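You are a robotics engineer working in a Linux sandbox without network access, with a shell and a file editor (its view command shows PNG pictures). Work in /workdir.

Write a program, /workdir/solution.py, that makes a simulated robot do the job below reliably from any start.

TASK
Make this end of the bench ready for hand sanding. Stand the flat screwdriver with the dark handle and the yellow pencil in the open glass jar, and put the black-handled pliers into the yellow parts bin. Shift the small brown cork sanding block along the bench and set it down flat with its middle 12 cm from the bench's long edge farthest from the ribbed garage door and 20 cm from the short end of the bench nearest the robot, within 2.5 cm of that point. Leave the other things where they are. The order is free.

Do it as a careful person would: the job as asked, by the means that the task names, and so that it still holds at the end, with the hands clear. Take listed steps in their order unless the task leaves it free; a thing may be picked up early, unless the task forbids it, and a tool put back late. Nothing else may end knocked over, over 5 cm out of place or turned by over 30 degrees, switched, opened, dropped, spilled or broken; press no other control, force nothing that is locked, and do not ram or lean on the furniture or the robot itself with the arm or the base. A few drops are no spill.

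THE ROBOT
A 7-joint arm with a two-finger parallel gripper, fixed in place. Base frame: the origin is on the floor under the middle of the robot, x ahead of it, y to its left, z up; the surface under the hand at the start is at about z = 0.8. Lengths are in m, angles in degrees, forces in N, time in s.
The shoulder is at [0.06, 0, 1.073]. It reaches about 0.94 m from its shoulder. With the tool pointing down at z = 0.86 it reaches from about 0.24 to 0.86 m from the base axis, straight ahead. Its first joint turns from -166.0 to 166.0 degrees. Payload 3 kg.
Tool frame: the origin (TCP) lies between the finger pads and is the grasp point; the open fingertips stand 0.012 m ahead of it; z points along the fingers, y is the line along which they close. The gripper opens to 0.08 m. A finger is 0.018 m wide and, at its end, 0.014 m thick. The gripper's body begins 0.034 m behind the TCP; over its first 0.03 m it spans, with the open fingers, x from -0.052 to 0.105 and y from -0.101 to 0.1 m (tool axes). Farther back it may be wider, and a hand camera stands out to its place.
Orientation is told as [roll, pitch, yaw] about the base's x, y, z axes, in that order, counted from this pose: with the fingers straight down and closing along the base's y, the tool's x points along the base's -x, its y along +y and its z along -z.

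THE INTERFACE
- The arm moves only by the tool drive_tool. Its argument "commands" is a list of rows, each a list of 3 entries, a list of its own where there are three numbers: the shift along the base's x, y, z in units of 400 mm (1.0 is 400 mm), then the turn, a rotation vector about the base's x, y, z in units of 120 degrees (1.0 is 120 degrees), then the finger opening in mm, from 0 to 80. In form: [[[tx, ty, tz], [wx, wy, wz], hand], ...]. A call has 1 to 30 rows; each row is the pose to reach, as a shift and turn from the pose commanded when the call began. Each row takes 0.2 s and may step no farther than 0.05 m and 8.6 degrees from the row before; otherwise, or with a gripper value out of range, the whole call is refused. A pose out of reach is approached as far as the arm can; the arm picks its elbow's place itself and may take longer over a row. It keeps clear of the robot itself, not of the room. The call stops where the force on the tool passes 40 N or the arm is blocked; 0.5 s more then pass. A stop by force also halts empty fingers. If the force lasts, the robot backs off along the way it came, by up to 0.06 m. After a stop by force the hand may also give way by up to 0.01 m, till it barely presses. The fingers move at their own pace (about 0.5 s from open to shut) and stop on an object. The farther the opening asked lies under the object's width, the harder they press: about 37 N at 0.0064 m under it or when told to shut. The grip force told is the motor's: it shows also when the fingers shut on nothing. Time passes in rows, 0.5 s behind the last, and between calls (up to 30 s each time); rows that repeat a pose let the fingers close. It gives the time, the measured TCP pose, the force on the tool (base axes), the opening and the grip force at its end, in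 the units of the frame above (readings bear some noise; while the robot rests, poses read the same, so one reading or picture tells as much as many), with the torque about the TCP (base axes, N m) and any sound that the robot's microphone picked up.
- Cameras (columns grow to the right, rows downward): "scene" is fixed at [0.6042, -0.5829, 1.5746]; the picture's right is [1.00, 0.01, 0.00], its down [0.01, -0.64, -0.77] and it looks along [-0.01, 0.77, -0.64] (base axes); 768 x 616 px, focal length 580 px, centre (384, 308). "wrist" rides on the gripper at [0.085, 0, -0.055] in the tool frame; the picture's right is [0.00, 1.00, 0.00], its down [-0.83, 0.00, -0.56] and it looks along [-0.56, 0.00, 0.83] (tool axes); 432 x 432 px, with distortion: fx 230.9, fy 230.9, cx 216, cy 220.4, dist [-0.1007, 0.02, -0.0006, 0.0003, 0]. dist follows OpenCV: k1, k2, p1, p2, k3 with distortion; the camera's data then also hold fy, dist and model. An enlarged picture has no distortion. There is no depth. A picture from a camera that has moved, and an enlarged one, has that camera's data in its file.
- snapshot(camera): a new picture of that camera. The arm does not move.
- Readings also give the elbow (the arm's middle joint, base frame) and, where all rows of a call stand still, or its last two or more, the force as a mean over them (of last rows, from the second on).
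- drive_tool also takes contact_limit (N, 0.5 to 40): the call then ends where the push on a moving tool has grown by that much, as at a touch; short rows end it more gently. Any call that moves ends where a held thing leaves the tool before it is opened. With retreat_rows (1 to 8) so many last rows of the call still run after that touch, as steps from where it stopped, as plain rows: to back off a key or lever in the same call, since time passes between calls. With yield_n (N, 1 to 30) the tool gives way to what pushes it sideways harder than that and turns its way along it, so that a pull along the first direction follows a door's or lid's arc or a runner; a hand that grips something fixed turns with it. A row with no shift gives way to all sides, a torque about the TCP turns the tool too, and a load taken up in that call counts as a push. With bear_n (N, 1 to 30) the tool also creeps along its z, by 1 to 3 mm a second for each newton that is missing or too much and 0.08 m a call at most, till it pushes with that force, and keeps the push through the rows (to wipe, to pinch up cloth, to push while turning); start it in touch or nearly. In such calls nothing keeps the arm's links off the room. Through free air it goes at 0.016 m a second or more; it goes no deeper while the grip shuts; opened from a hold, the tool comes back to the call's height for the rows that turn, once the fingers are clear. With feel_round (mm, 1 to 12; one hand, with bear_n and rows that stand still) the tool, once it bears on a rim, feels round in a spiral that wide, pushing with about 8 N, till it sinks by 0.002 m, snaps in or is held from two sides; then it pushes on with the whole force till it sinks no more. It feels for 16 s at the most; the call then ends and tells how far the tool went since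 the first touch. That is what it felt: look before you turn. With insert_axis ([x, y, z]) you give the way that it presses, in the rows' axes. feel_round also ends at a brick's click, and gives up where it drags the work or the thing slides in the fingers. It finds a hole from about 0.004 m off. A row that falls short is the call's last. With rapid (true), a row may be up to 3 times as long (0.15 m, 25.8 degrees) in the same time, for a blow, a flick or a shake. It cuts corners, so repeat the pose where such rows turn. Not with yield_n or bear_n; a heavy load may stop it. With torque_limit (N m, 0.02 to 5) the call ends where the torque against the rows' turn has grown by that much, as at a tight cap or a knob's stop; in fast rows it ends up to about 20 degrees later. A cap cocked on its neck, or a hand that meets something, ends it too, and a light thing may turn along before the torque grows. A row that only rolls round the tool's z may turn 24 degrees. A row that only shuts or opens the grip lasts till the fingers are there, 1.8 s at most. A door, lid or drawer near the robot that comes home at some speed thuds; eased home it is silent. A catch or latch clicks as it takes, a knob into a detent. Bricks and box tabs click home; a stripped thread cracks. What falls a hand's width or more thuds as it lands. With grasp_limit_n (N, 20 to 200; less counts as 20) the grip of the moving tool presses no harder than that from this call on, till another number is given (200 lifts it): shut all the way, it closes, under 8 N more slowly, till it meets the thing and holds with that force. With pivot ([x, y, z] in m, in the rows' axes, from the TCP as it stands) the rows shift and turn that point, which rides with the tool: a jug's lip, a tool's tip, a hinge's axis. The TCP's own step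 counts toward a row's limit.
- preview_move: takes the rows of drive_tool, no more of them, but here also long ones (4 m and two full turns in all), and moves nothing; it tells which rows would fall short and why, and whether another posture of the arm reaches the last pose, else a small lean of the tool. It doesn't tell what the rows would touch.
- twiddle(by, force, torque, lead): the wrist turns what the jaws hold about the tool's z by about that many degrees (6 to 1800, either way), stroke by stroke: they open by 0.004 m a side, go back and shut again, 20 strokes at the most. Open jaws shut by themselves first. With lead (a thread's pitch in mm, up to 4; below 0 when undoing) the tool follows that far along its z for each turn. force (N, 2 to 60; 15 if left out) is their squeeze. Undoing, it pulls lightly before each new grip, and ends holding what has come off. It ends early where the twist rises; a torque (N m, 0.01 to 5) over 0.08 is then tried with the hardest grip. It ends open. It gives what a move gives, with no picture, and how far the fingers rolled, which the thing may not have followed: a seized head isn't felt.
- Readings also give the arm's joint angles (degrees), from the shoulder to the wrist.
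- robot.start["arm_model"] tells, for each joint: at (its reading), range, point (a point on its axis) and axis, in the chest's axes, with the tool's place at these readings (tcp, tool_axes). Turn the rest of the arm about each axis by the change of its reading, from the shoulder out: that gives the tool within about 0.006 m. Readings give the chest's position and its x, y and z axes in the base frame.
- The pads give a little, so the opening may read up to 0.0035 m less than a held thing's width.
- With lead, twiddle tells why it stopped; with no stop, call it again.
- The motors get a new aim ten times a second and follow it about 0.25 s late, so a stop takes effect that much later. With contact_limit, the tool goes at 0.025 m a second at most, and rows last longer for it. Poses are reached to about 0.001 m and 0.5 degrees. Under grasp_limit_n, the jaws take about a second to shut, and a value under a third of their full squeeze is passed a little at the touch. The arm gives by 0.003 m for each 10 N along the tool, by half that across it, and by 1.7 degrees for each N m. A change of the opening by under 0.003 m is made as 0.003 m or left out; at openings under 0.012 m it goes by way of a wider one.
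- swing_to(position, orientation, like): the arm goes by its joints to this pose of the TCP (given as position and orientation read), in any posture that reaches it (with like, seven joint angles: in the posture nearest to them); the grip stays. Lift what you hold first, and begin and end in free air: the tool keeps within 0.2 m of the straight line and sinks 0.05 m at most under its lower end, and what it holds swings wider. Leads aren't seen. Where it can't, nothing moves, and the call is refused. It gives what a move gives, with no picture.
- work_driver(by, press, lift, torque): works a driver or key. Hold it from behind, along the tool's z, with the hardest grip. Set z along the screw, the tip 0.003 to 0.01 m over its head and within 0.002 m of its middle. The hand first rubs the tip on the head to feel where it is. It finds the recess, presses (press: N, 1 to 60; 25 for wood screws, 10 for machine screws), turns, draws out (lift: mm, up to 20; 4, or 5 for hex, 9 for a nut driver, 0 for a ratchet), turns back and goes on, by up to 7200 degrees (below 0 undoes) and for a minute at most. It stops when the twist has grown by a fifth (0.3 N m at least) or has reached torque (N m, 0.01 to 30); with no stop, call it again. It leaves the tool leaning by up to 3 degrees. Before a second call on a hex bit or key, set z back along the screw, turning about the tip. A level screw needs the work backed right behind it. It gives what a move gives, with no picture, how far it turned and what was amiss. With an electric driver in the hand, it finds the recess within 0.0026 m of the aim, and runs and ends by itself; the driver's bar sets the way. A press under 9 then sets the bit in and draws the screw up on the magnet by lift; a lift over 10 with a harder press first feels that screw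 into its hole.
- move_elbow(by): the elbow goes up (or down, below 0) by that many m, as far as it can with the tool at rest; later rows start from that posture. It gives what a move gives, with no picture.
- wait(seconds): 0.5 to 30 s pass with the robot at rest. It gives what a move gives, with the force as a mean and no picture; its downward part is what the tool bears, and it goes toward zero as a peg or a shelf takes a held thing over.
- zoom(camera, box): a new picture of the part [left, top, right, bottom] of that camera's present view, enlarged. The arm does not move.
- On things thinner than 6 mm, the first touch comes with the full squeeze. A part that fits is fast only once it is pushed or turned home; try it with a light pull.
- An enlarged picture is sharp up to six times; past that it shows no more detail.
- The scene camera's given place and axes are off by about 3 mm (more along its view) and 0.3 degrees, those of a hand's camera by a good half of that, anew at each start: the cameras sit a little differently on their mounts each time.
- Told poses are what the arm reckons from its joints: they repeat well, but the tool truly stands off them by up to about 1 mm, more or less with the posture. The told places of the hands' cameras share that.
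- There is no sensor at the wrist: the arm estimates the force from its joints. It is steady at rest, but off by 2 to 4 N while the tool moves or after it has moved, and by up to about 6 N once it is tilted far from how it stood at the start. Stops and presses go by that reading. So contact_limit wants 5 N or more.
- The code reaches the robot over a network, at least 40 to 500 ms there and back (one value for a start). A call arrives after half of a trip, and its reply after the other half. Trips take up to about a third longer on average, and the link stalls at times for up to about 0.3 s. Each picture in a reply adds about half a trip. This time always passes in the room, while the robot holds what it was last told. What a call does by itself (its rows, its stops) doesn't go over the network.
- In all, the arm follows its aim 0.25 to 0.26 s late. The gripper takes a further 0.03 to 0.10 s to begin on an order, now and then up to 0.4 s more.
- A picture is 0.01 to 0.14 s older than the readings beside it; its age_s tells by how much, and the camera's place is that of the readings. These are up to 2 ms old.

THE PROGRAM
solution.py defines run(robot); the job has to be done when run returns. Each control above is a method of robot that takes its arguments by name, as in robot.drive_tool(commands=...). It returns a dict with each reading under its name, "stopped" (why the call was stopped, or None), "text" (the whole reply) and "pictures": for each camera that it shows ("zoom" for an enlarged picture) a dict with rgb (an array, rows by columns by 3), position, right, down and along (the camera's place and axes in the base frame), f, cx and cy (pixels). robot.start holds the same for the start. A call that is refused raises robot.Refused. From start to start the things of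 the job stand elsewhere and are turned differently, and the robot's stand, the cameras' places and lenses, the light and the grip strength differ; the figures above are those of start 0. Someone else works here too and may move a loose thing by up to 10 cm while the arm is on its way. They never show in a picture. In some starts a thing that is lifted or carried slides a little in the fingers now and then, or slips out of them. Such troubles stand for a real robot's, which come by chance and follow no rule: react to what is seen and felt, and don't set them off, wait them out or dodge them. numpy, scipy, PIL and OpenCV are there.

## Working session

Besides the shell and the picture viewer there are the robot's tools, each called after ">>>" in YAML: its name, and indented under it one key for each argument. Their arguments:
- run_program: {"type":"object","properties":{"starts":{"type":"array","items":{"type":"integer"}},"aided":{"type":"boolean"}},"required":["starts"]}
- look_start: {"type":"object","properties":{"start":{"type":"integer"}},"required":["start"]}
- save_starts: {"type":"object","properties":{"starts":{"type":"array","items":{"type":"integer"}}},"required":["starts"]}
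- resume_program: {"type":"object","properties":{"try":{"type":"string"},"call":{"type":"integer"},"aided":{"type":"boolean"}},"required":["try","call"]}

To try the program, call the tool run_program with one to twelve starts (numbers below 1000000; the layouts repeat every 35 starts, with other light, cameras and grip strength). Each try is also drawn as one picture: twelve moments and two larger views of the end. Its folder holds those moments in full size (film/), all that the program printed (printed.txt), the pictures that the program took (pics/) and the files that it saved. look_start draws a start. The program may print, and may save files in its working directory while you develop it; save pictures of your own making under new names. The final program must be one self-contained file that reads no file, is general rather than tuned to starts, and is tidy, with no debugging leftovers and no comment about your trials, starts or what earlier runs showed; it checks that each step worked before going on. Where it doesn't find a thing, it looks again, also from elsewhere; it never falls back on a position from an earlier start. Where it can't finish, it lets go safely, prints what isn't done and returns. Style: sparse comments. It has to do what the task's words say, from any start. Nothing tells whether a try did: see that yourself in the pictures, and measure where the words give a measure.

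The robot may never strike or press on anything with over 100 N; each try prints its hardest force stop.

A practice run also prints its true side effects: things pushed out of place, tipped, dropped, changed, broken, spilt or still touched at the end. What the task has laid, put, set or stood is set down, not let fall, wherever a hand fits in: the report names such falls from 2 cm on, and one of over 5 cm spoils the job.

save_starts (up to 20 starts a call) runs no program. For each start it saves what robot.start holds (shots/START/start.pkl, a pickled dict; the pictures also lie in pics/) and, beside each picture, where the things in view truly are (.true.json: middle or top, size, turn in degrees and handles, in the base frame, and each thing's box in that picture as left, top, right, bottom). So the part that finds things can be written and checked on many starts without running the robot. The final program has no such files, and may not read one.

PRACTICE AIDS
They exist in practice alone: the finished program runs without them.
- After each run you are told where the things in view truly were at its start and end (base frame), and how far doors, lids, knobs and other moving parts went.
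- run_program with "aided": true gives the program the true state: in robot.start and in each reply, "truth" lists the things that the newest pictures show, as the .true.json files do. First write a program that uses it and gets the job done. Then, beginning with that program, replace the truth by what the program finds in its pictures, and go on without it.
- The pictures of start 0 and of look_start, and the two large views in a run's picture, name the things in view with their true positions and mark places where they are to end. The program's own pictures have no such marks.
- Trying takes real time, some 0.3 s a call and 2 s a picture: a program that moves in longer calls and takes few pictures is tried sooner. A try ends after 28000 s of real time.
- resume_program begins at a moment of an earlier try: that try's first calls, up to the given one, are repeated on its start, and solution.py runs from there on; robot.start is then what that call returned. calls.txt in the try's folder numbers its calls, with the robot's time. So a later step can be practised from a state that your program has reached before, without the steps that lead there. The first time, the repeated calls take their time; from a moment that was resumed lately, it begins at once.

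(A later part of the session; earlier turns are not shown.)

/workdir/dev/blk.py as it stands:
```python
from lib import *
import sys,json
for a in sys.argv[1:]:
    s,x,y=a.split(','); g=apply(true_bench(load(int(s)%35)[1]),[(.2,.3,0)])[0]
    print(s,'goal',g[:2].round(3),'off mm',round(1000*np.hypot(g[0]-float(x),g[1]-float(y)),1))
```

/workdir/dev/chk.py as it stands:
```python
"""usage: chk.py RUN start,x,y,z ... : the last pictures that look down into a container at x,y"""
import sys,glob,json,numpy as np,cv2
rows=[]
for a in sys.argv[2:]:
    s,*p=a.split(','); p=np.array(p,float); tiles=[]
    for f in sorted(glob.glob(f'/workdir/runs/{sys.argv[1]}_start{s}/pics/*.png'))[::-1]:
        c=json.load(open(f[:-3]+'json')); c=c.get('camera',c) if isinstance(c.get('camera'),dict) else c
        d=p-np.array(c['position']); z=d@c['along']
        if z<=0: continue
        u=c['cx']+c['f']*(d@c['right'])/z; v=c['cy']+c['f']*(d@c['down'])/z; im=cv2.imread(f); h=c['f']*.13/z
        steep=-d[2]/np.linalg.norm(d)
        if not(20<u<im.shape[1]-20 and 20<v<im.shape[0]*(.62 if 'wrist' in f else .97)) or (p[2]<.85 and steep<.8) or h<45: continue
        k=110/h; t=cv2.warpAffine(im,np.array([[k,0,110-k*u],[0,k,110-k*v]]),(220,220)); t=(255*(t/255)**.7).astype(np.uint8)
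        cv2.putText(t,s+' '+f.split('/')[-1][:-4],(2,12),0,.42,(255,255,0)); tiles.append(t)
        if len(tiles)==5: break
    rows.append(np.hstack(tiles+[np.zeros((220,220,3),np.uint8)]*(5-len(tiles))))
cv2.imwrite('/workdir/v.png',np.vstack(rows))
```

>>> run_program:
  starts: [211,212,213,214,215,216,217,218,219,220,221,222]

```text
start 211: the program ran to its end; ended at 430 s after 204 calls; force stops 0; side effects: none; picture: runs/071_start211/film.png
truly, at the start (base frame, m): flat screwdriver middle [0.431, 0.464, 0.813], turned -33.0 degrees; brush jar middle [0.292, 0.645, 0.879], turned 103.0 degrees; pencil middle [0.391, 0.589, 0.804], turned 13.0 degrees; pliers middle [0.693, 0.365, 0.808], turned 159.0 degrees; parts bin middle [0.382, 0.846, 0.862], turned -83.0 degrees; sanding block middle [0.256, 0.486, 0.815], turned 0.0 degrees; bench top top [-0.44, 0.72, 0.8], turned 0.0 degrees
truly, at the end (base frame, m): flat screwdriver middle [0.291, 0.644, 0.904], turned 168.0 degrees; brush jar middle [0.292, 0.645, 0.879], turned 103.0 degrees; pencil middle [0.297, 0.637, 0.865], turned 136.0 degrees; pliers middle [0.4, 0.864, 0.812], turned -156.0 degrees; parts bin middle [0.383, 0.847, 0.862], turned -82.0 degrees; sanding block middle [0.58, 0.423, 0.815], turned -180.0 degrees; bench top top [-0.44, 0.72, 0.8], turned 0.0 degrees; sheet sander switch middle [0.663, 0.631, 0.969], slid to 0.0 (shut 0.0, open 0.01); rear paper clamp middle [0.703, 0.57, 0.819], turned to -0.0 degrees (shut 0.0, open 70.0); sheet sander middle [0.67, 0.625, 0.883], turned 142.0 degrees; front paper clamp middle [0.56, 0.681, 0.819], turned to -0.0 degrees (shut 0.0, open 70.0)
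truly, parts that move: sheet sander switch slides from 0 (shut) to 10 (open) mm: 0 at the start, 0 to 0 on the way, 0 at the end; rear paper clamp turns from 0 (shut) to 70 (open) degrees: -0 at the start, -0 to -0 on the way, -0 at the end; front paper clamp turns from 0 (shut) to 70 (open) degrees: -0 at the start, -0 to -0 on the way, -0 at the end

start 212: the program ran to its end; ended at 356 s after 191 calls; force stops 0; side effects: none; picture: runs/071_start212/film.png
truly, at the start (base frame, m): flat screwdriver middle [0.279, 0.376, 0.813], turned -78.0 degrees; brush jar middle [0.27, 0.666, 0.879], turned -69.0 degrees; pencil middle [0.339, 0.494, 0.804], turned -32.0 degrees; pliers middle [0.449, 0.143, 0.808], turned 166.0 degrees; parts bin middle [0.617, 0.606, 0.862], turned -145.0 degrees; sanding block middle [0.095, 0.44, 0.815], turned -45.0 degrees
truly, at the end (base frame, m): flat screwdriver middle [0.269, 0.666, 0.904], turned 159.0 degrees; brush jar middle [0.27, 0.666, 0.879], turned -69.0 degrees; pencil middle [0.264, 0.661, 0.871], turned 109.0 degrees; pliers middle [0.634, 0.601, 0.812], turned 140.0 degrees; parts bin middle [0.617, 0.606, 0.863], turned -145.0 degrees; sanding block middle [0.354, 0.243, 0.815], turned -45.0 degrees; sheet sander switch middle [0.561, 0.331, 0.969], slid to 0.0 (shut 0.0, open 0.01); rear paper clamp middle [0.546, 0.259, 0.819], turned to -0.0 degrees (shut 0.0, open 70.0); sheet sander middle [0.562, 0.322, 0.883], turned 97.0 degrees; front paper clamp middle [0.524, 0.439, 0.819], turned to -0.0 degrees (shut 0.0, open 70.0)
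truly, parts that move: sheet sander switch slides from 0 (shut) to 10 (open) mm: 0 at the start, 0 to 0 on the way, 0 at the end; front paper clamp turns from 0 (shut) to 70 (open) degrees: -0 at the start, -0 to -0 on the way, -0 at the end; rear paper clamp turns from 0 (shut) to 70 (open) degrees: -0 at the start, -0 to -0 on the way, -0 at the end

start 213: the program ran to its end; ended at 419 s after 200 calls; force stops 0; side effects: none; picture: runs/071_start213/film.png
truly, at the start (base frame, m): flat screwdriver middle [0.562, -0.048, 0.813], turned -78.0 degrees; brush jar middle [0.628, 0.297, 0.879], turned 36.0 degrees; pencil middle [0.622, 0.07, 0.804], turned -32.0 degrees; pliers middle [0.627, -0.229, 0.808], turned -149.0 degrees; parts bin middle [0.901, 0.196, 0.862], turned -153.0 degrees; sanding block middle [0.364, -0.005, 0.815], turned -45.0 degrees; bench top top [0.127, 0.75, 0.8], turned -45.0 degrees; long mitred rail middle [0.423, 0.303, 0.819], turned 43.0 degrees
truly, at the end (base frame, m): flat screwdriver middle [0.627, 0.297, 0.903], turned 121.0 degrees; brush jar middle [0.628, 0.297, 0.879], turned 36.0 degrees; pencil middle [0.621, 0.293, 0.872], turned 101.0 degrees; pliers middle [0.929, 0.187, 0.812], turned 133.0 degrees; parts bin middle [0.901, 0.195, 0.862], turned -153.0 degrees; sanding block middle [0.634, -0.185, 0.815], turned -45.0 degrees; bench top top [0.127, 0.75, 0.8], turned -45.0 degrees; sheet sander switch middle [0.844, -0.093, 0.969], slid to 0.0 (shut 0.0, open 0.01); rear paper clamp middle [0.829, -0.165, 0.819], turned to -0.0 degrees (shut 0.0, open 70.0); sheet sander middle [0.845, -0.102, 0.883], turned 97.0 degrees; front paper clamp middle [0.807, 0.015, 0.819], turned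 to -0.0 degrees (shut 0.0, open 70.0)
truly, parts that move: sheet sander switch slides from 0 (shut) to 10 (open) mm: 0 at the start, 0 to 0 on the way, 0 at the end; front paper clamp turns from 0 (shut) to 70 (open) degrees: -0 at the start, -0 to -0 on the way, -0 at the end; rear paper clamp turns from 0 (shut) to 70 (open) degrees: -0 at the start, -0 to -0 on the way, -0 at the end

start 214: the program ran to its end; ended at 367 s after 175 calls; force stops 0; side effects: none; picture: runs/071_start214/film.png
truly, at the start (base frame, m): flat screwdriver middle [0.164, 0.569, 0.813], turned -123.0 degrees; brush jar middle [0.472, 0.743, 0.879], turned -22.0 degrees; pencil middle [0.289, 0.609, 0.804], turned -77.0 degrees; pliers middle [0.062, 0.285, 0.808], turned -103.0 degrees; parts bin middle [0.68, 0.424, 0.862], turned 174.0 degrees; sanding block middle [0.36, 0.731, 0.815], turned -90.0 degrees; sheet sander switch middle [0.331, 0.337, 0.969], slid to 0.0 (shut 0.0, open 0.01)
truly, at the end (base frame, m): flat screwdriver middle [0.473, 0.745, 0.903], turned 10.0 degrees; brush jar middle [0.472, 0.743, 0.879], turned -22.0 degrees; pencil middle [0.481, 0.763, 0.876], turned -28.0 degrees; parts bin middle [0.68, 0.421, 0.862], turned 174.0 degrees; sanding block middle [0.118, 0.42, 0.815], turned 86.0 degrees; sheet sander switch middle [0.331, 0.337, 0.969], slid to 0.0 (shut 0.0, open 0.01); sheet sander middle [0.325, 0.33, 0.883], turned 52.0 degrees; rear paper clamp middle [0.27, 0.297, 0.819], turned to -0.0 degrees (shut 0.0, open 70.0); front paper clamp middle [0.381, 0.44, 0.819], turned to -0.0 degrees (shut 0.0, open 70.0)
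truly, parts that move: sheet sander switch slides from 0 (shut) to 10 (open) mm: 0 at the start, 0 to 0 on the way, 0 at the end; front paper clamp turns from 0 (shut) to 70 (open) degrees: -0 at the start, -0 to -0 on the way, -0 at the end; rear paper clamp turns from 0 (shut) to 70 (open) degrees: -0 at the start, -0 to -0 on the way, -0 at the end

start 215: the program ran to its end; ended at 269 s after 141 calls; force stops 0; side effects: none; picture: runs/071_start215/film.png
truly, at the start (base frame, m): flat screwdriver middle [0.589, 0.216, 0.813], turned -168.0 degrees; brush jar middle [0.867, 0.003, 0.879], turned -143.0 degrees; pencil middle [0.706, 0.156, 0.804], turned -122.0 degrees; pliers middle [0.345, 0.113, 0.808], turned 101.0 degrees; parts bin middle [0.812, -0.267, 0.862], turned 11.0 degrees; sanding block middle [0.599, 0.4, 0.815], turned -135.0 degrees; sheet sander switch middle [0.543, -0.066, 0.969], slid to 0.0 (shut 0.0, open 0.01); sheet sander middle [0.534, -0.067, 0.883], turned 7.0 degrees; rear paper clamp middle [0.472, -0.051, 0.819], turned to -0.0 degrees (shut 0.0, open 70.0); front paper clamp middle [0.651, -0.029, 0.819], turned to -0.0 degrees (shut 0.0, open 70.0)
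truly, at the end (base frame, m): flat screwdriver middle [0.872, 0.006, 0.904], turned 108.0 degrees; brush jar middle [0.867, 0.003, 0.879], turned -143.0 degrees; pencil middle [0.854, 0.008, 0.867], turned -25.0 degrees; pliers middle [0.821, -0.271, 0.812], turned 115.0 degrees; parts bin middle [0.81, -0.262, 0.862], turned 11.0 degrees; sanding block middle [0.454, 0.142, 0.815], turned -135.0 degrees; sheet sander switch middle [0.543, -0.066, 0.969], slid to 0.0 (shut 0.0, open 0.01); rear paper clamp middle [0.472, -0.051, 0.819], turned to -0.0 degrees (shut 0.0, open 70.0); sheet sander middle [0.534, -0.067, 0.883], turned 7.0 degrees; front paper clamp middle [0.651, -0.029, 0.819], turned to -0.0 degrees (shut 0.0, open 70.0)
truly, parts that move: sheet sander switch slides from 0 (shut) to 10 (open) mm: 0 at the start, 0 to 0 on the way, 0 at the end; rear paper clamp turns from 0 (shut) to 70 (open) degrees: -0 at the start, -0 to -0 on the way, -0 at the end; front paper clamp turns from 0 (shut) to 70 (open) degrees: -0 at the start, -0 to -0 on the way, -0 at the end

start 216: the program ran to its end; ended at 591 s after 293 calls; force stops 0; side effects: none; picture: runs/071_start216/film.png
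truly, at the start (base frame, m): flat screwdriver middle [0.164, 0.669, 0.813], turned -123.0 degrees; brush jar middle [0.434, 0.836, 0.879], turned -20.0 degrees; pencil middle [0.289, 0.709, 0.804], turned -77.0 degrees; pliers middle [0.154, 0.428, 0.808], turned 83.0 degrees; parts bin middle [0.674, 0.634, 0.862], turned -56.0 degrees; sanding block middle [0.026, 0.685, 0.815], turned -90.0 degrees; sheet sander switch middle [0.331, 0.437, 0.969], slid to 0.0 (shut 0.0, open 0.01); sheet sander middle [0.325, 0.43, 0.883], turned 52.0 degrees; rear paper clamp middle [0.27, 0.397, 0.819], turned to -0.0 degrees (shut 0.0, open 70.0); front paper clamp middle [0.381, 0.54, 0.819], turned to -0.0 degrees (shut 0.0, open 70.0)
truly, at the end (base frame, m): flat screwdriver middle [0.433, 0.84, 0.904], turned 30.0 degrees; brush jar middle [0.434, 0.836, 0.879], turned -20.0 degrees; pencil middle [0.438, 0.853, 0.876], turned -11.0 degrees; pliers middle [0.664, 0.639, 0.812], turned -125.0 degrees; parts bin middle [0.673, 0.633, 0.862], turned -56.0 degrees; sanding block middle [0.119, 0.522, 0.815], turned -90.0 degrees; rear paper clamp middle [0.27, 0.397, 0.819], turned to -0.0 degrees (shut 0.0, open 70.0); sheet sander middle [0.325, 0.43, 0.883], turned 52.0 degrees; front paper clamp middle [0.381, 0.54, 0.819], turned to -0.0 degrees (shut 0.0, open 70.0)
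truly, parts that move: sheet sander switch slides from 0 (shut) to 10 (open) mm: 0 at the start, 0 to 0 on the way, 0 at the end; rear paper clamp turns from 0 (shut) to 70 (open) degrees: -0 at the start, -0 to -0 on the way, -0 at the end; front paper clamp turns from 0 (shut) to 70 (open) degrees: -0 at the start, -0 to -0 on the way, -0 at the end
pliers: found no way into the bin with this hold

start 217: the program ran to its end; ended at 410 s after 202 calls; force stops 0; side effects: none; picture: runs/071_start217/film.png
truly, at the start (base frame, m): flat screwdriver middle [0.279, 0.306, 0.813], turned -78.0 degrees; brush jar middle [0.358, 0.682, 0.879], turned 62.0 degrees; pencil middle [0.339, 0.423, 0.804], turned -32.0 degrees; pliers middle [0.402, 0.069, 0.808], turned -91.0 degrees; parts bin middle [0.727, 0.528, 0.862], turned -55.0 degrees; sanding block middle [0.057, 0.356, 0.815], turned -45.0 degrees; bench top top [-0.156, 1.103, 0.8], turned -45.0 degrees
truly, at the end (base frame, m): flat screwdriver middle [0.359, 0.681, 0.904], turned -33.0 degrees; brush jar middle [0.358, 0.682, 0.879], turned 62.0 degrees; pencil middle [0.347, 0.687, 0.874], turned 60.0 degrees; pliers middle [0.724, 0.528, 0.812], turned -143.0 degrees; parts bin middle [0.726, 0.526, 0.862], turned -55.0 degrees; sanding block middle [0.354, 0.17, 0.815], turned 135.0 degrees; bench top top [-0.156, 1.103, 0.8], turned -45.0 degrees; sheet sander switch middle [0.561, 0.261, 0.969], slid to 0.0 (shut 0.0, open 0.01); rear paper clamp middle [0.546, 0.189, 0.819], turned to -0.0 degrees (shut 0.0, open 70.0); sheet sander middle [0.562, 0.252, 0.883], turned 97.0 degrees; front paper clamp middle [0.524, 0.369, 0.819], turned to -0.0 degrees (shut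 0.0, open 70.0)
truly, parts that move: sheet sander switch slides from 0 (shut) to 10 (open) mm: 0 at the start, 0 to 0 on the way, 0 at the end; front paper clamp turns from 0 (shut) to 70 (open) degrees: -0 at the start, -0 to -0 on the way, -0 at the end; rear paper clamp turns from 0 (shut) to 70 (open) degrees: -0 at the start, -0 to -0 on the way, -0 at the end

start 218: the program ran to its end; ended at 274 s after 137 calls; force stops 0; side effects: none; picture: runs/071_start218/film.png
truly, at the start (base frame, m): flat screwdriver middle [0.447, 0.357, 0.813], turned -168.0 degrees; brush jar middle [0.819, 0.24, 0.879], turned 95.0 degrees; pencil middle [0.564, 0.297, 0.804], turned -122.0 degrees; pliers middle [0.282, 0.218, 0.808], turned -144.0 degrees; parts bin middle [0.737, -0.082, 0.862], turned 56.0 degrees; sanding block middle [0.523, 0.518, 0.815], turned -135.0 degrees; sheet sander switch middle [0.402, 0.075, 0.969], slid to 0.0 (shut 0.0, open 0.01); sheet sander middle [0.393, 0.074, 0.883], turned 7.0 degrees; front paper clamp middle [0.51, 0.112, 0.819], turned to -0.0 degrees (shut 0.0, open 70.0)
truly, at the end (base frame, m): flat screwdriver middle [0.819, 0.239, 0.904], turned -112.0 degrees; brush jar middle [0.819, 0.24, 0.879], turned 95.0 degrees; pencil middle [0.829, 0.241, 0.873], turned -110.0 degrees; parts bin middle [0.737, -0.082, 0.862], turned 56.0 degrees; sanding block middle [0.311, 0.284, 0.815], turned 45.0 degrees; sheet sander switch middle [0.402, 0.075, 0.969], slid to 0.0 (shut 0.0, open 0.01); rear paper clamp middle [0.33, 0.09, 0.819], turned to -0.0 degrees (shut 0.0, open 70.0); sheet sander middle [0.393, 0.074, 0.883], turned 7.0 degrees; front paper clamp middle [0.51, 0.112,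 0.819], turned to -0.0 degrees (shut 0.0, open 70.0)
truly, parts that move: sheet sander switch slides from 0 (shut) to 10 (open) mm: 0 at the start, 0 to 0 on the way, 0 at the end; front paper clamp turns from 0 (shut) to 70 (open) degrees: -0 at the start, -0 to -0 on the way, -0 at the end; rear paper clamp turns from 0 (shut) to 70 (open) degrees: -0 at the start, -0 to -0 on the way, -0 at the end

start 219: the program ran to its end; ended at 531 s after 296 calls; force stops 0; side effects: none; picture: runs/071_start219/film.png
truly, at the start (base frame, m): flat screwdriver middle [0.331, 0.464, 0.813], turned -33.0 degrees; brush jar middle [0.124, 0.753, 0.879], turned 84.0 degrees; pencil middle [0.291, 0.589, 0.804], turned 13.0 degrees; pliers middle [0.478, 0.332, 0.808], turned -2.0 degrees; parts bin middle [0.359, 0.871, 0.862], turned 78.0 degrees; sanding block middle [0.101, 0.385, 0.815], turned 0.0 degrees; bench top top [-0.54, 0.72, 0.8], turned 0.0 degrees
truly, at the end (base frame, m): flat screwdriver middle [0.123, 0.752, 0.904], turned 154.0 degrees; brush jar middle [0.124, 0.753, 0.879], turned 84.0 degrees; pencil middle [0.129, 0.762, 0.872], turned -16.0 degrees; pliers middle [0.392, 0.916, 0.812], turned 157.0 degrees; parts bin middle [0.36, 0.872, 0.862], turned 78.0 degrees; sanding block middle [0.101, 0.385, 0.815], turned 0.0 degrees; bench top top [-0.54, 0.72, 0.8], turned 0.0 degrees; sheet sander switch middle [0.563, 0.631, 0.969], slid to 0.0 (shut 0.0, open 0.01); sheet sander middle [0.57, 0.625, 0.883], turned 142.0 degrees; rear paper clamp middle [0.603, 0.57, 0.819], turned to -0.0 degrees (shut 0.0, open 70.0); front paper clamp middle [0.46, 0.681, 0.819], turned to -0.0 degrees (shut 0.0, open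 70.0)
truly, parts that move: sheet sander switch slides from 0 (shut) to 10 (open) mm: 0 at the start, 0 to 0 on the way, 0 at the end; front paper clamp turns from 0 (shut) to 70 (open) degrees: -0 at the start, -0 to -0 on the way, -0 at the end; rear paper clamp turns from 0 (shut) to 70 (open) degrees: -0 at the start, -0 to -0 on the way, -0 at the end
pliers: the pliers slipped out of the fingers
block: found no way to bring the block to its place
block: found no way to bring the block to its place
block: found no way to draw the block into the open
block: found no way to bring the block to its place
block: found no way to bring the block to its place
block: found no way to draw the block into the open
block: found no way to bring the block to its place
block: found no way to bring the block to its place
Not done: the block.

start 220: the program ran to its end; ended at 324 s after 169 calls; force stops 0; side effects: none; picture: runs/071_start220/film.png
truly, at the start (base frame, m): flat screwdriver middle [0.527, -0.012, 0.813], turned -78.0 degrees; brush jar middle [0.581, 0.33, 0.879], turned 15.0 degrees; pencil middle [0.587, 0.105, 0.804], turned -32.0 degrees; pliers middle [0.593, -0.254, 0.808], turned -65.0 degrees; parts bin middle [0.907, 0.221, 0.862], turned -148.0 degrees; sanding block middle [0.402, -0.052, 0.815], turned -45.0 degrees; bench top top [0.092, 0.785, 0.8], turned -45.0 degrees; long mitred rail middle [0.387, 0.339, 0.819], turned 43.0 degrees; sheet sander switch middle [0.809, -0.058, 0.969], slid to 0.0 (shut 0.0, open 0.01)
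truly, at the end (base frame, m): flat screwdriver middle [0.58, 0.33, 0.903], turned 134.0 degrees; brush jar middle [0.581, 0.33, 0.879], turned 15.0 degrees; pencil middle [0.573, 0.327, 0.872], turned 110.0 degrees; pliers middle [0.915, 0.234, 0.812], turned 149.0 degrees; parts bin middle [0.907, 0.221, 0.862], turned -148.0 degrees; sanding block middle [0.603, -0.148, 0.815], turned -45.0 degrees; bench top top [0.092, 0.785, 0.8], turned -45.0 degrees; sheet sander switch middle [0.809, -0.058, 0.969], slid to 0.0 (shut 0.0, open 0.01); rear paper clamp middle [0.794, -0.129, 0.819], turned to -0.0 degrees (shut 0.0, open 70.0); sheet sander middle [0.81, -0.067, 0.883], turned 97.0 degrees; front paper clamp middle [0.772, 0.05, 0.819], turned to -0.0 degrees (shut 0.0, open 70.0)
truly, parts that move: sheet sander switch slides from 0 (shut) to 10 (open) mm: 0 at the start, 0 to 0 on the way, 0 at the end; front paper clamp turns from 0 (shut) to 70 (open) degrees: -0 at the start, -0 to -0 on the way, -0 at the end; rear paper clamp turns from 0 (shut) to 70 (open) degrees: -0 at the start, -0 to -0 on the way, -0 at the end

start 221: the program ran to its end; ended at 449 s after 202 calls; force stops 0; side effects: none; picture: runs/071_start221/film.png
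truly, at the start (base frame, m): flat screwdriver middle [0.527, -0.012, 0.813], turned -78.0 degrees; brush jar middle [0.471, 0.249, 0.879], turned 39.0 degrees; pencil middle [0.587, 0.105, 0.804], turned -32.0 degrees; pliers middle [0.674, -0.256, 0.808], turned 92.0 degrees; parts bin middle [0.723, 0.293, 0.862], turned -71.0 degrees; sanding block middle [0.425, -0.094, 0.815], turned -45.0 degrees; bench top top [0.092, 0.785, 0.8], turned -45.0 degrees; long mitred rail middle [0.387, 0.339, 0.819], turned 43.0 degrees; picture frame middle [0.262, 0.482, 0.806], turned -45.0 degrees
truly, at the end (base frame, m): flat screwdriver middle [0.47, 0.248, 0.905], turned -25.0 degrees; brush jar middle [0.471, 0.249, 0.879], turned 39.0 degrees; pencil middle [0.463, 0.25, 0.871], turned 108.0 degrees; parts bin middle [0.723, 0.292, 0.862], turned -71.0 degrees; sanding block middle [0.6, -0.149, 0.815], turned 135.0 degrees; bench top top [0.092, 0.785, 0.8], turned -45.0 degrees; sheet sander switch middle [0.809, -0.057, 0.969], slid to 0.0 (shut 0.0, open 0.01); rear paper clamp middle [0.794, -0.129, 0.819], turned to -0.0 degrees (shut 0.0, open 70.0); sheet sander middle [0.81, -0.066, 0.883], turned 97.0 degrees; front paper clamp middle [0.771, 0.05, 0.819], turned to -0.0 degrees (shut 0.0, open 70.0)
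truly, parts that move: front paper clamp turns from 0 (shut) to 70 (open) degrees: -0 at the start, -0 to -0 on the way, -0 at the end; sheet sander switch slides from 0 (shut) to 10 (open) mm: 0 at the start, 0 to 0 on the way, 0 at the end; rear paper clamp turns from 0 (shut) to 70 (open) degrees: -0 at the start, -0 to -0 on the way, -0 at the end
screwdriver: the screwdriver slipped out of the fingers

start 222: the program ran to its end; ended at 289 s after 146 calls; force stops 0; side effects: none; picture: runs/071_start222/film.png
truly, at the start (base frame, m): flat screwdriver middle [0.619, -0.114, 0.813], turned 147.0 degrees; brush jar middle [0.819, -0.418, 0.879], turned -29.0 degrees; pencil middle [0.659, -0.239, 0.804], turned -167.0 degrees; pliers middle [0.421, -0.018, 0.808], turned 95.0 degrees; parts bin middle [0.557, -0.668, 0.862], turned 85.0 degrees; sanding block middle [0.799, -0.178, 0.815], turned 180.0 degrees; bench top top [1.49, -0.371, 0.8], turned 180.0 degrees; sheet sander switch middle [0.387, -0.281, 0.969], slid to 0.0 (shut 0.0, open 0.01); sheet sander middle [0.38, -0.276, 0.883], turned -38.0 degrees; rear paper clamp middle [0.347, -0.22, 0.819], turned to -0.0 degrees (shut 0.0, open 70.0); front paper clamp middle [0.49, -0.331, 0.819], turned to -0.0 degrees (shut 0.0, open 70.0)
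truly, at the end (base frame, m): flat screwdriver middle [0.819, -0.417, 0.904], turned 26.0 degrees; brush jar middle [0.819, -0.418, 0.879], turned -29.0 degrees; pencil middle [0.825, -0.431, 0.874], turned -113.0 degrees; parts bin middle [0.556, -0.668, 0.862], turned 85.0 degrees; sanding block middle [0.473, -0.07, 0.815], turned -180.0 degrees; sheet sander switch middle [0.387, -0.281, 0.969], slid to 0.0 (shut 0.0, open 0.01); rear paper clamp middle [0.347, -0.22, 0.819], turned to -0.0 degrees (shut 0.0, open 70.0); sheet sander middle [0.38, -0.276, 0.883], turned -38.0 degrees; front paper clamp middle [0.49, -0.331, 0.819], turned to -0.0 degrees (shut 0.0, open 70.0)
truly, parts that move: sheet sander switch slides from 0 (shut) to 10 (open) mm: 0 at the start, 0 to 0 on the way, 0 at the end; rear paper clamp turns from 0 (shut) to 70 (open) degrees: -0 at the start, -0 to -0 on the way, -0 at the end; front paper clamp turns from 0 (shut) to 70 (open) degrees: -0 at the start, -0 to -0 on the way, -0 at the end
```

```bash
cd /workdir/dev && cmp /workdir/solution.py /tmp/solution_070.py && echo same; python blk.py 211,0.58,0.423 212,0.354,0.243 213,0.634,-0.185 214,0.118,0.42 215,0.454,0.142 216,0.119,0.522 217,0.354,0.17 218,0.311,0.284 219,0.101,0.385 220,0.603,-0.148 221,0.6,-0.149 222,0.473,-0.07; python chk.py 071 214,.68,.421,.82 218,.737,-.082,.82 221,.723,.292,.82 222,.556,-.668,.82
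```

```text
same
211 goal [0.58 0.42] off mm 2.7
212 goal [0.353 0.241] off mm 1.9
213 goal [ 0.636 -0.184] off mm 2.5
214 goal [0.12 0.42] off mm 2.3
215 goal [0.453 0.142] off mm 0.7
216 goal [0.12 0.52] off mm 2.1
217 goal [0.353 0.17 ] off mm 0.9
218 goal [0.311 0.283] off mm 1.2
219 goal [0.48 0.42] off mm 380.3
220 goal [ 0.601 -0.148] off mm 1.9
221 goal [ 0.601 -0.148] off mm 1.7
222 goal [ 0.47 -0.07] off mm 2.7
```

View /workdir/runs/071_start219/film.png

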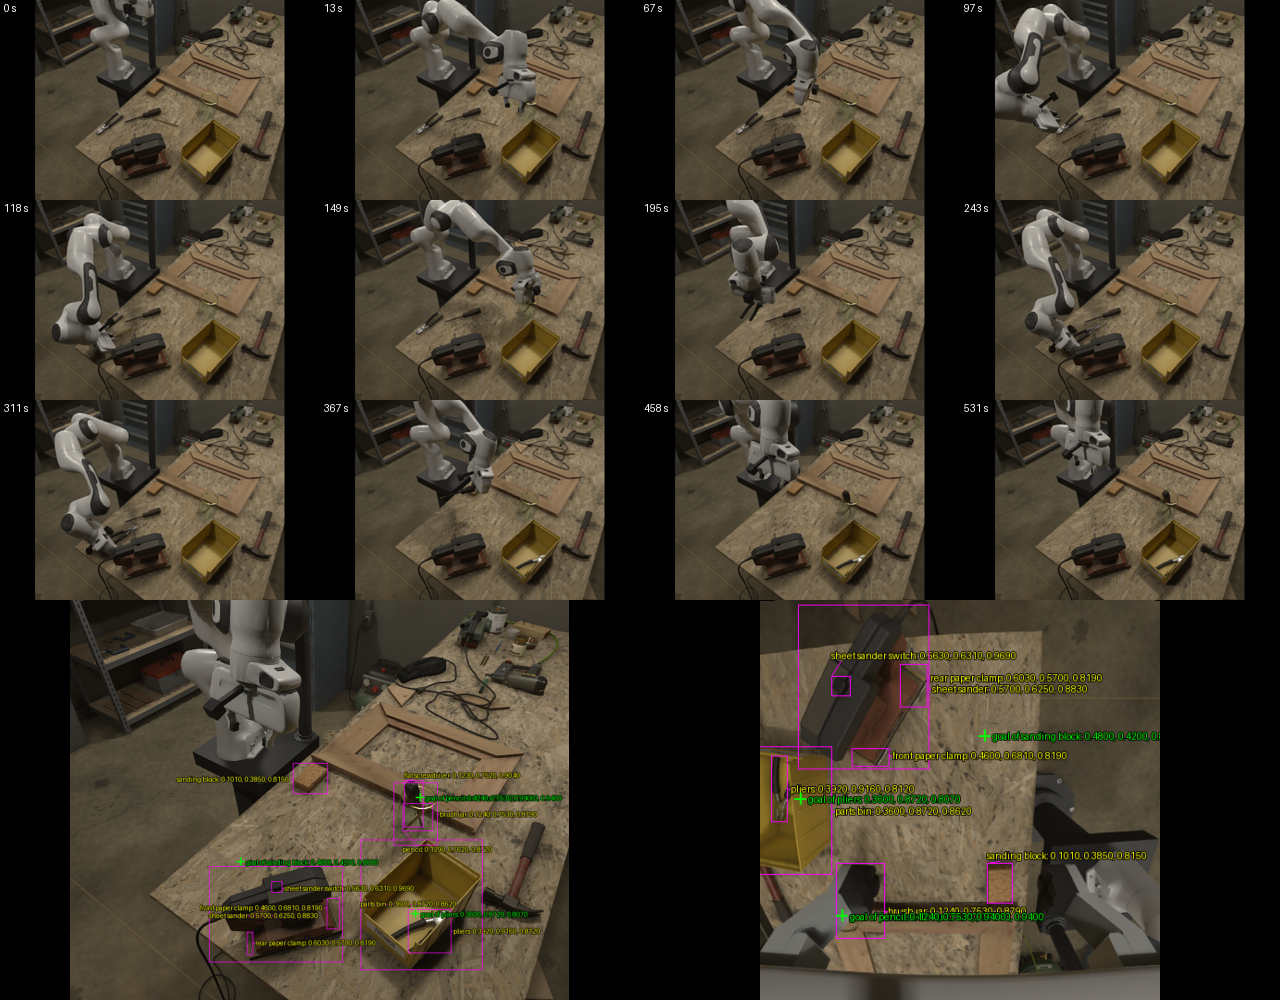

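View /workdir/v.png

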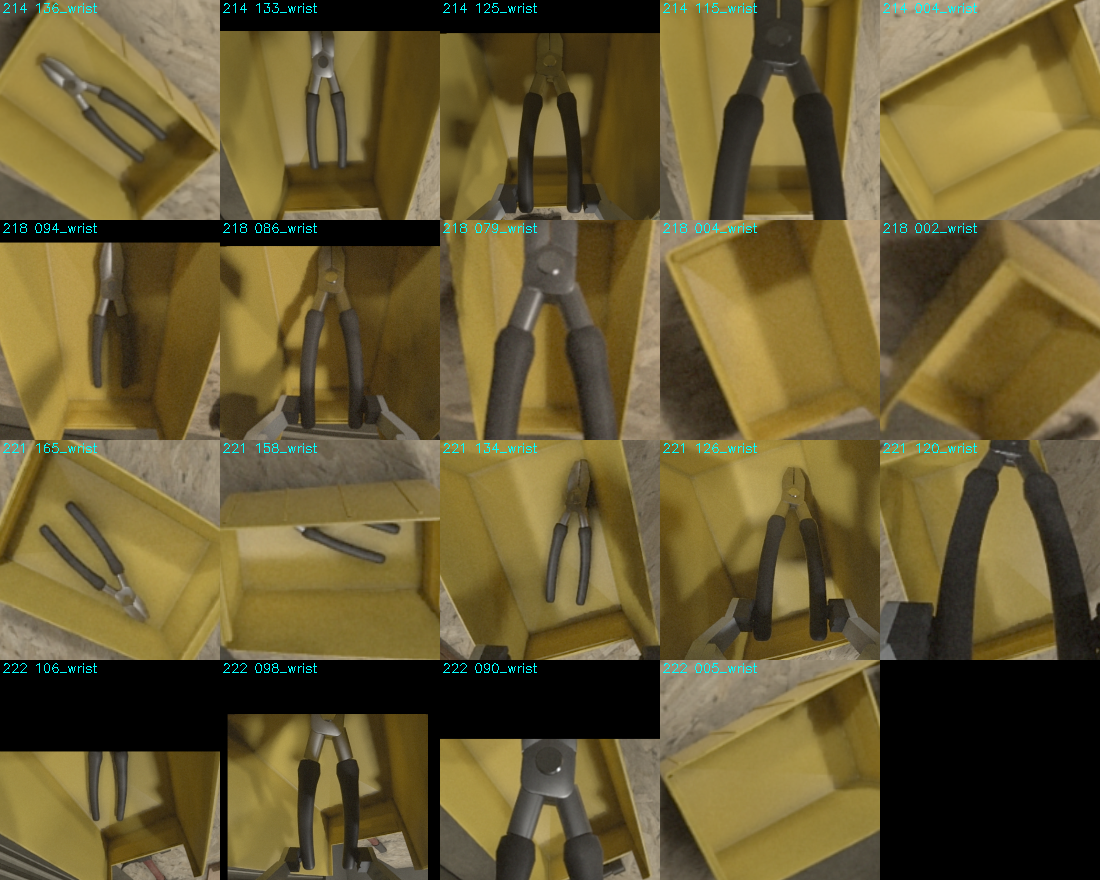

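```bash
cd /workdir; cmp solution.py /tmp/solution_070.py && echo same; ls runs/071_start219 runs/071_start219/pics | head -80; cat runs/071_start219/printed.txt; cat build.sh final.sh
```

```text
same
runs/071_start219:
calls.txt
film
film.png
pics
printed.txt
solution.py

runs/071_start219/pics:
000_scene.json
000_scene.png
000_wrist.json
000_wrist.png
001_scene.json
001_scene.png
002_wrist.json
002_wrist.png
005_wrist.json
005_wrist.png
006_zoom.json
006_zoom.png
008_wrist.json
008_wrist.png
009_zoom.json
009_zoom.png
012_wrist.json
012_wrist.png
013_zoom.json
013_zoom.png
015_wrist.json
015_wrist.png
016_zoom.json
016_zoom.png
019_wrist.json
019_wrist.png
020_zoom.json
020_zoom.png
023_wrist.json
023_wrist.png
024_zoom.json
024_zoom.png
029_wrist.json
029_wrist.png
030_zoom.json
030_zoom.png
035_wrist.json
035_wrist.png
036_zoom.json
036_zoom.png
038_wrist.json
038_wrist.png
039_zoom.json
039_zoom.png
048_wrist.json
048_wrist.png
049_zoom.json
049_zoom.png
052_wrist.json
052_wrist.png
053_zoom.json
053_zoom.png
056_wrist.json
056_wrist.png
057_zoom.json
057_zoom.png
062_wrist.json
062_wrist.png
063_zoom.json
063_zoom.png
070_wrist.json
070_wrist.png
071_zoom.json
071_zoom.png
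075_wrist.json
075_wrist.png
076_zoom.json
076_zoom.png
084_wrist.json
084_wrist.png
085_zoom.json
pliers: the pliers slipped out of the fingers
block: found no way to bring the block to its place
block: found no way to bring the block to its place
block: found no way to draw the block into the open
block: found no way to bring the block to its place
block: found no way to bring the block to its place
block: found no way to draw the block into the open
block: found no way to bring the block to its place
block: found no way to bring the block to its place
Not done: the block.
#!/bin/bash
cd /workdir; cat src/[a-y]_*.py dev/spy.py > solution.py; python -m pyflakes solution.py 2>/dev/null; python -c "import ast;ast.parse(open('solution.py').read())"
#!/bin/bash
cd /workdir; python - <<'PY'
import glob,ast
s='\n\n\n'.join(open(f).read().strip('\n') for f in sorted(glob.glob('src/[a-y]_*.py')))+'\n'
ast.parse(s); open('solution.py','w').write(s)
PY
```

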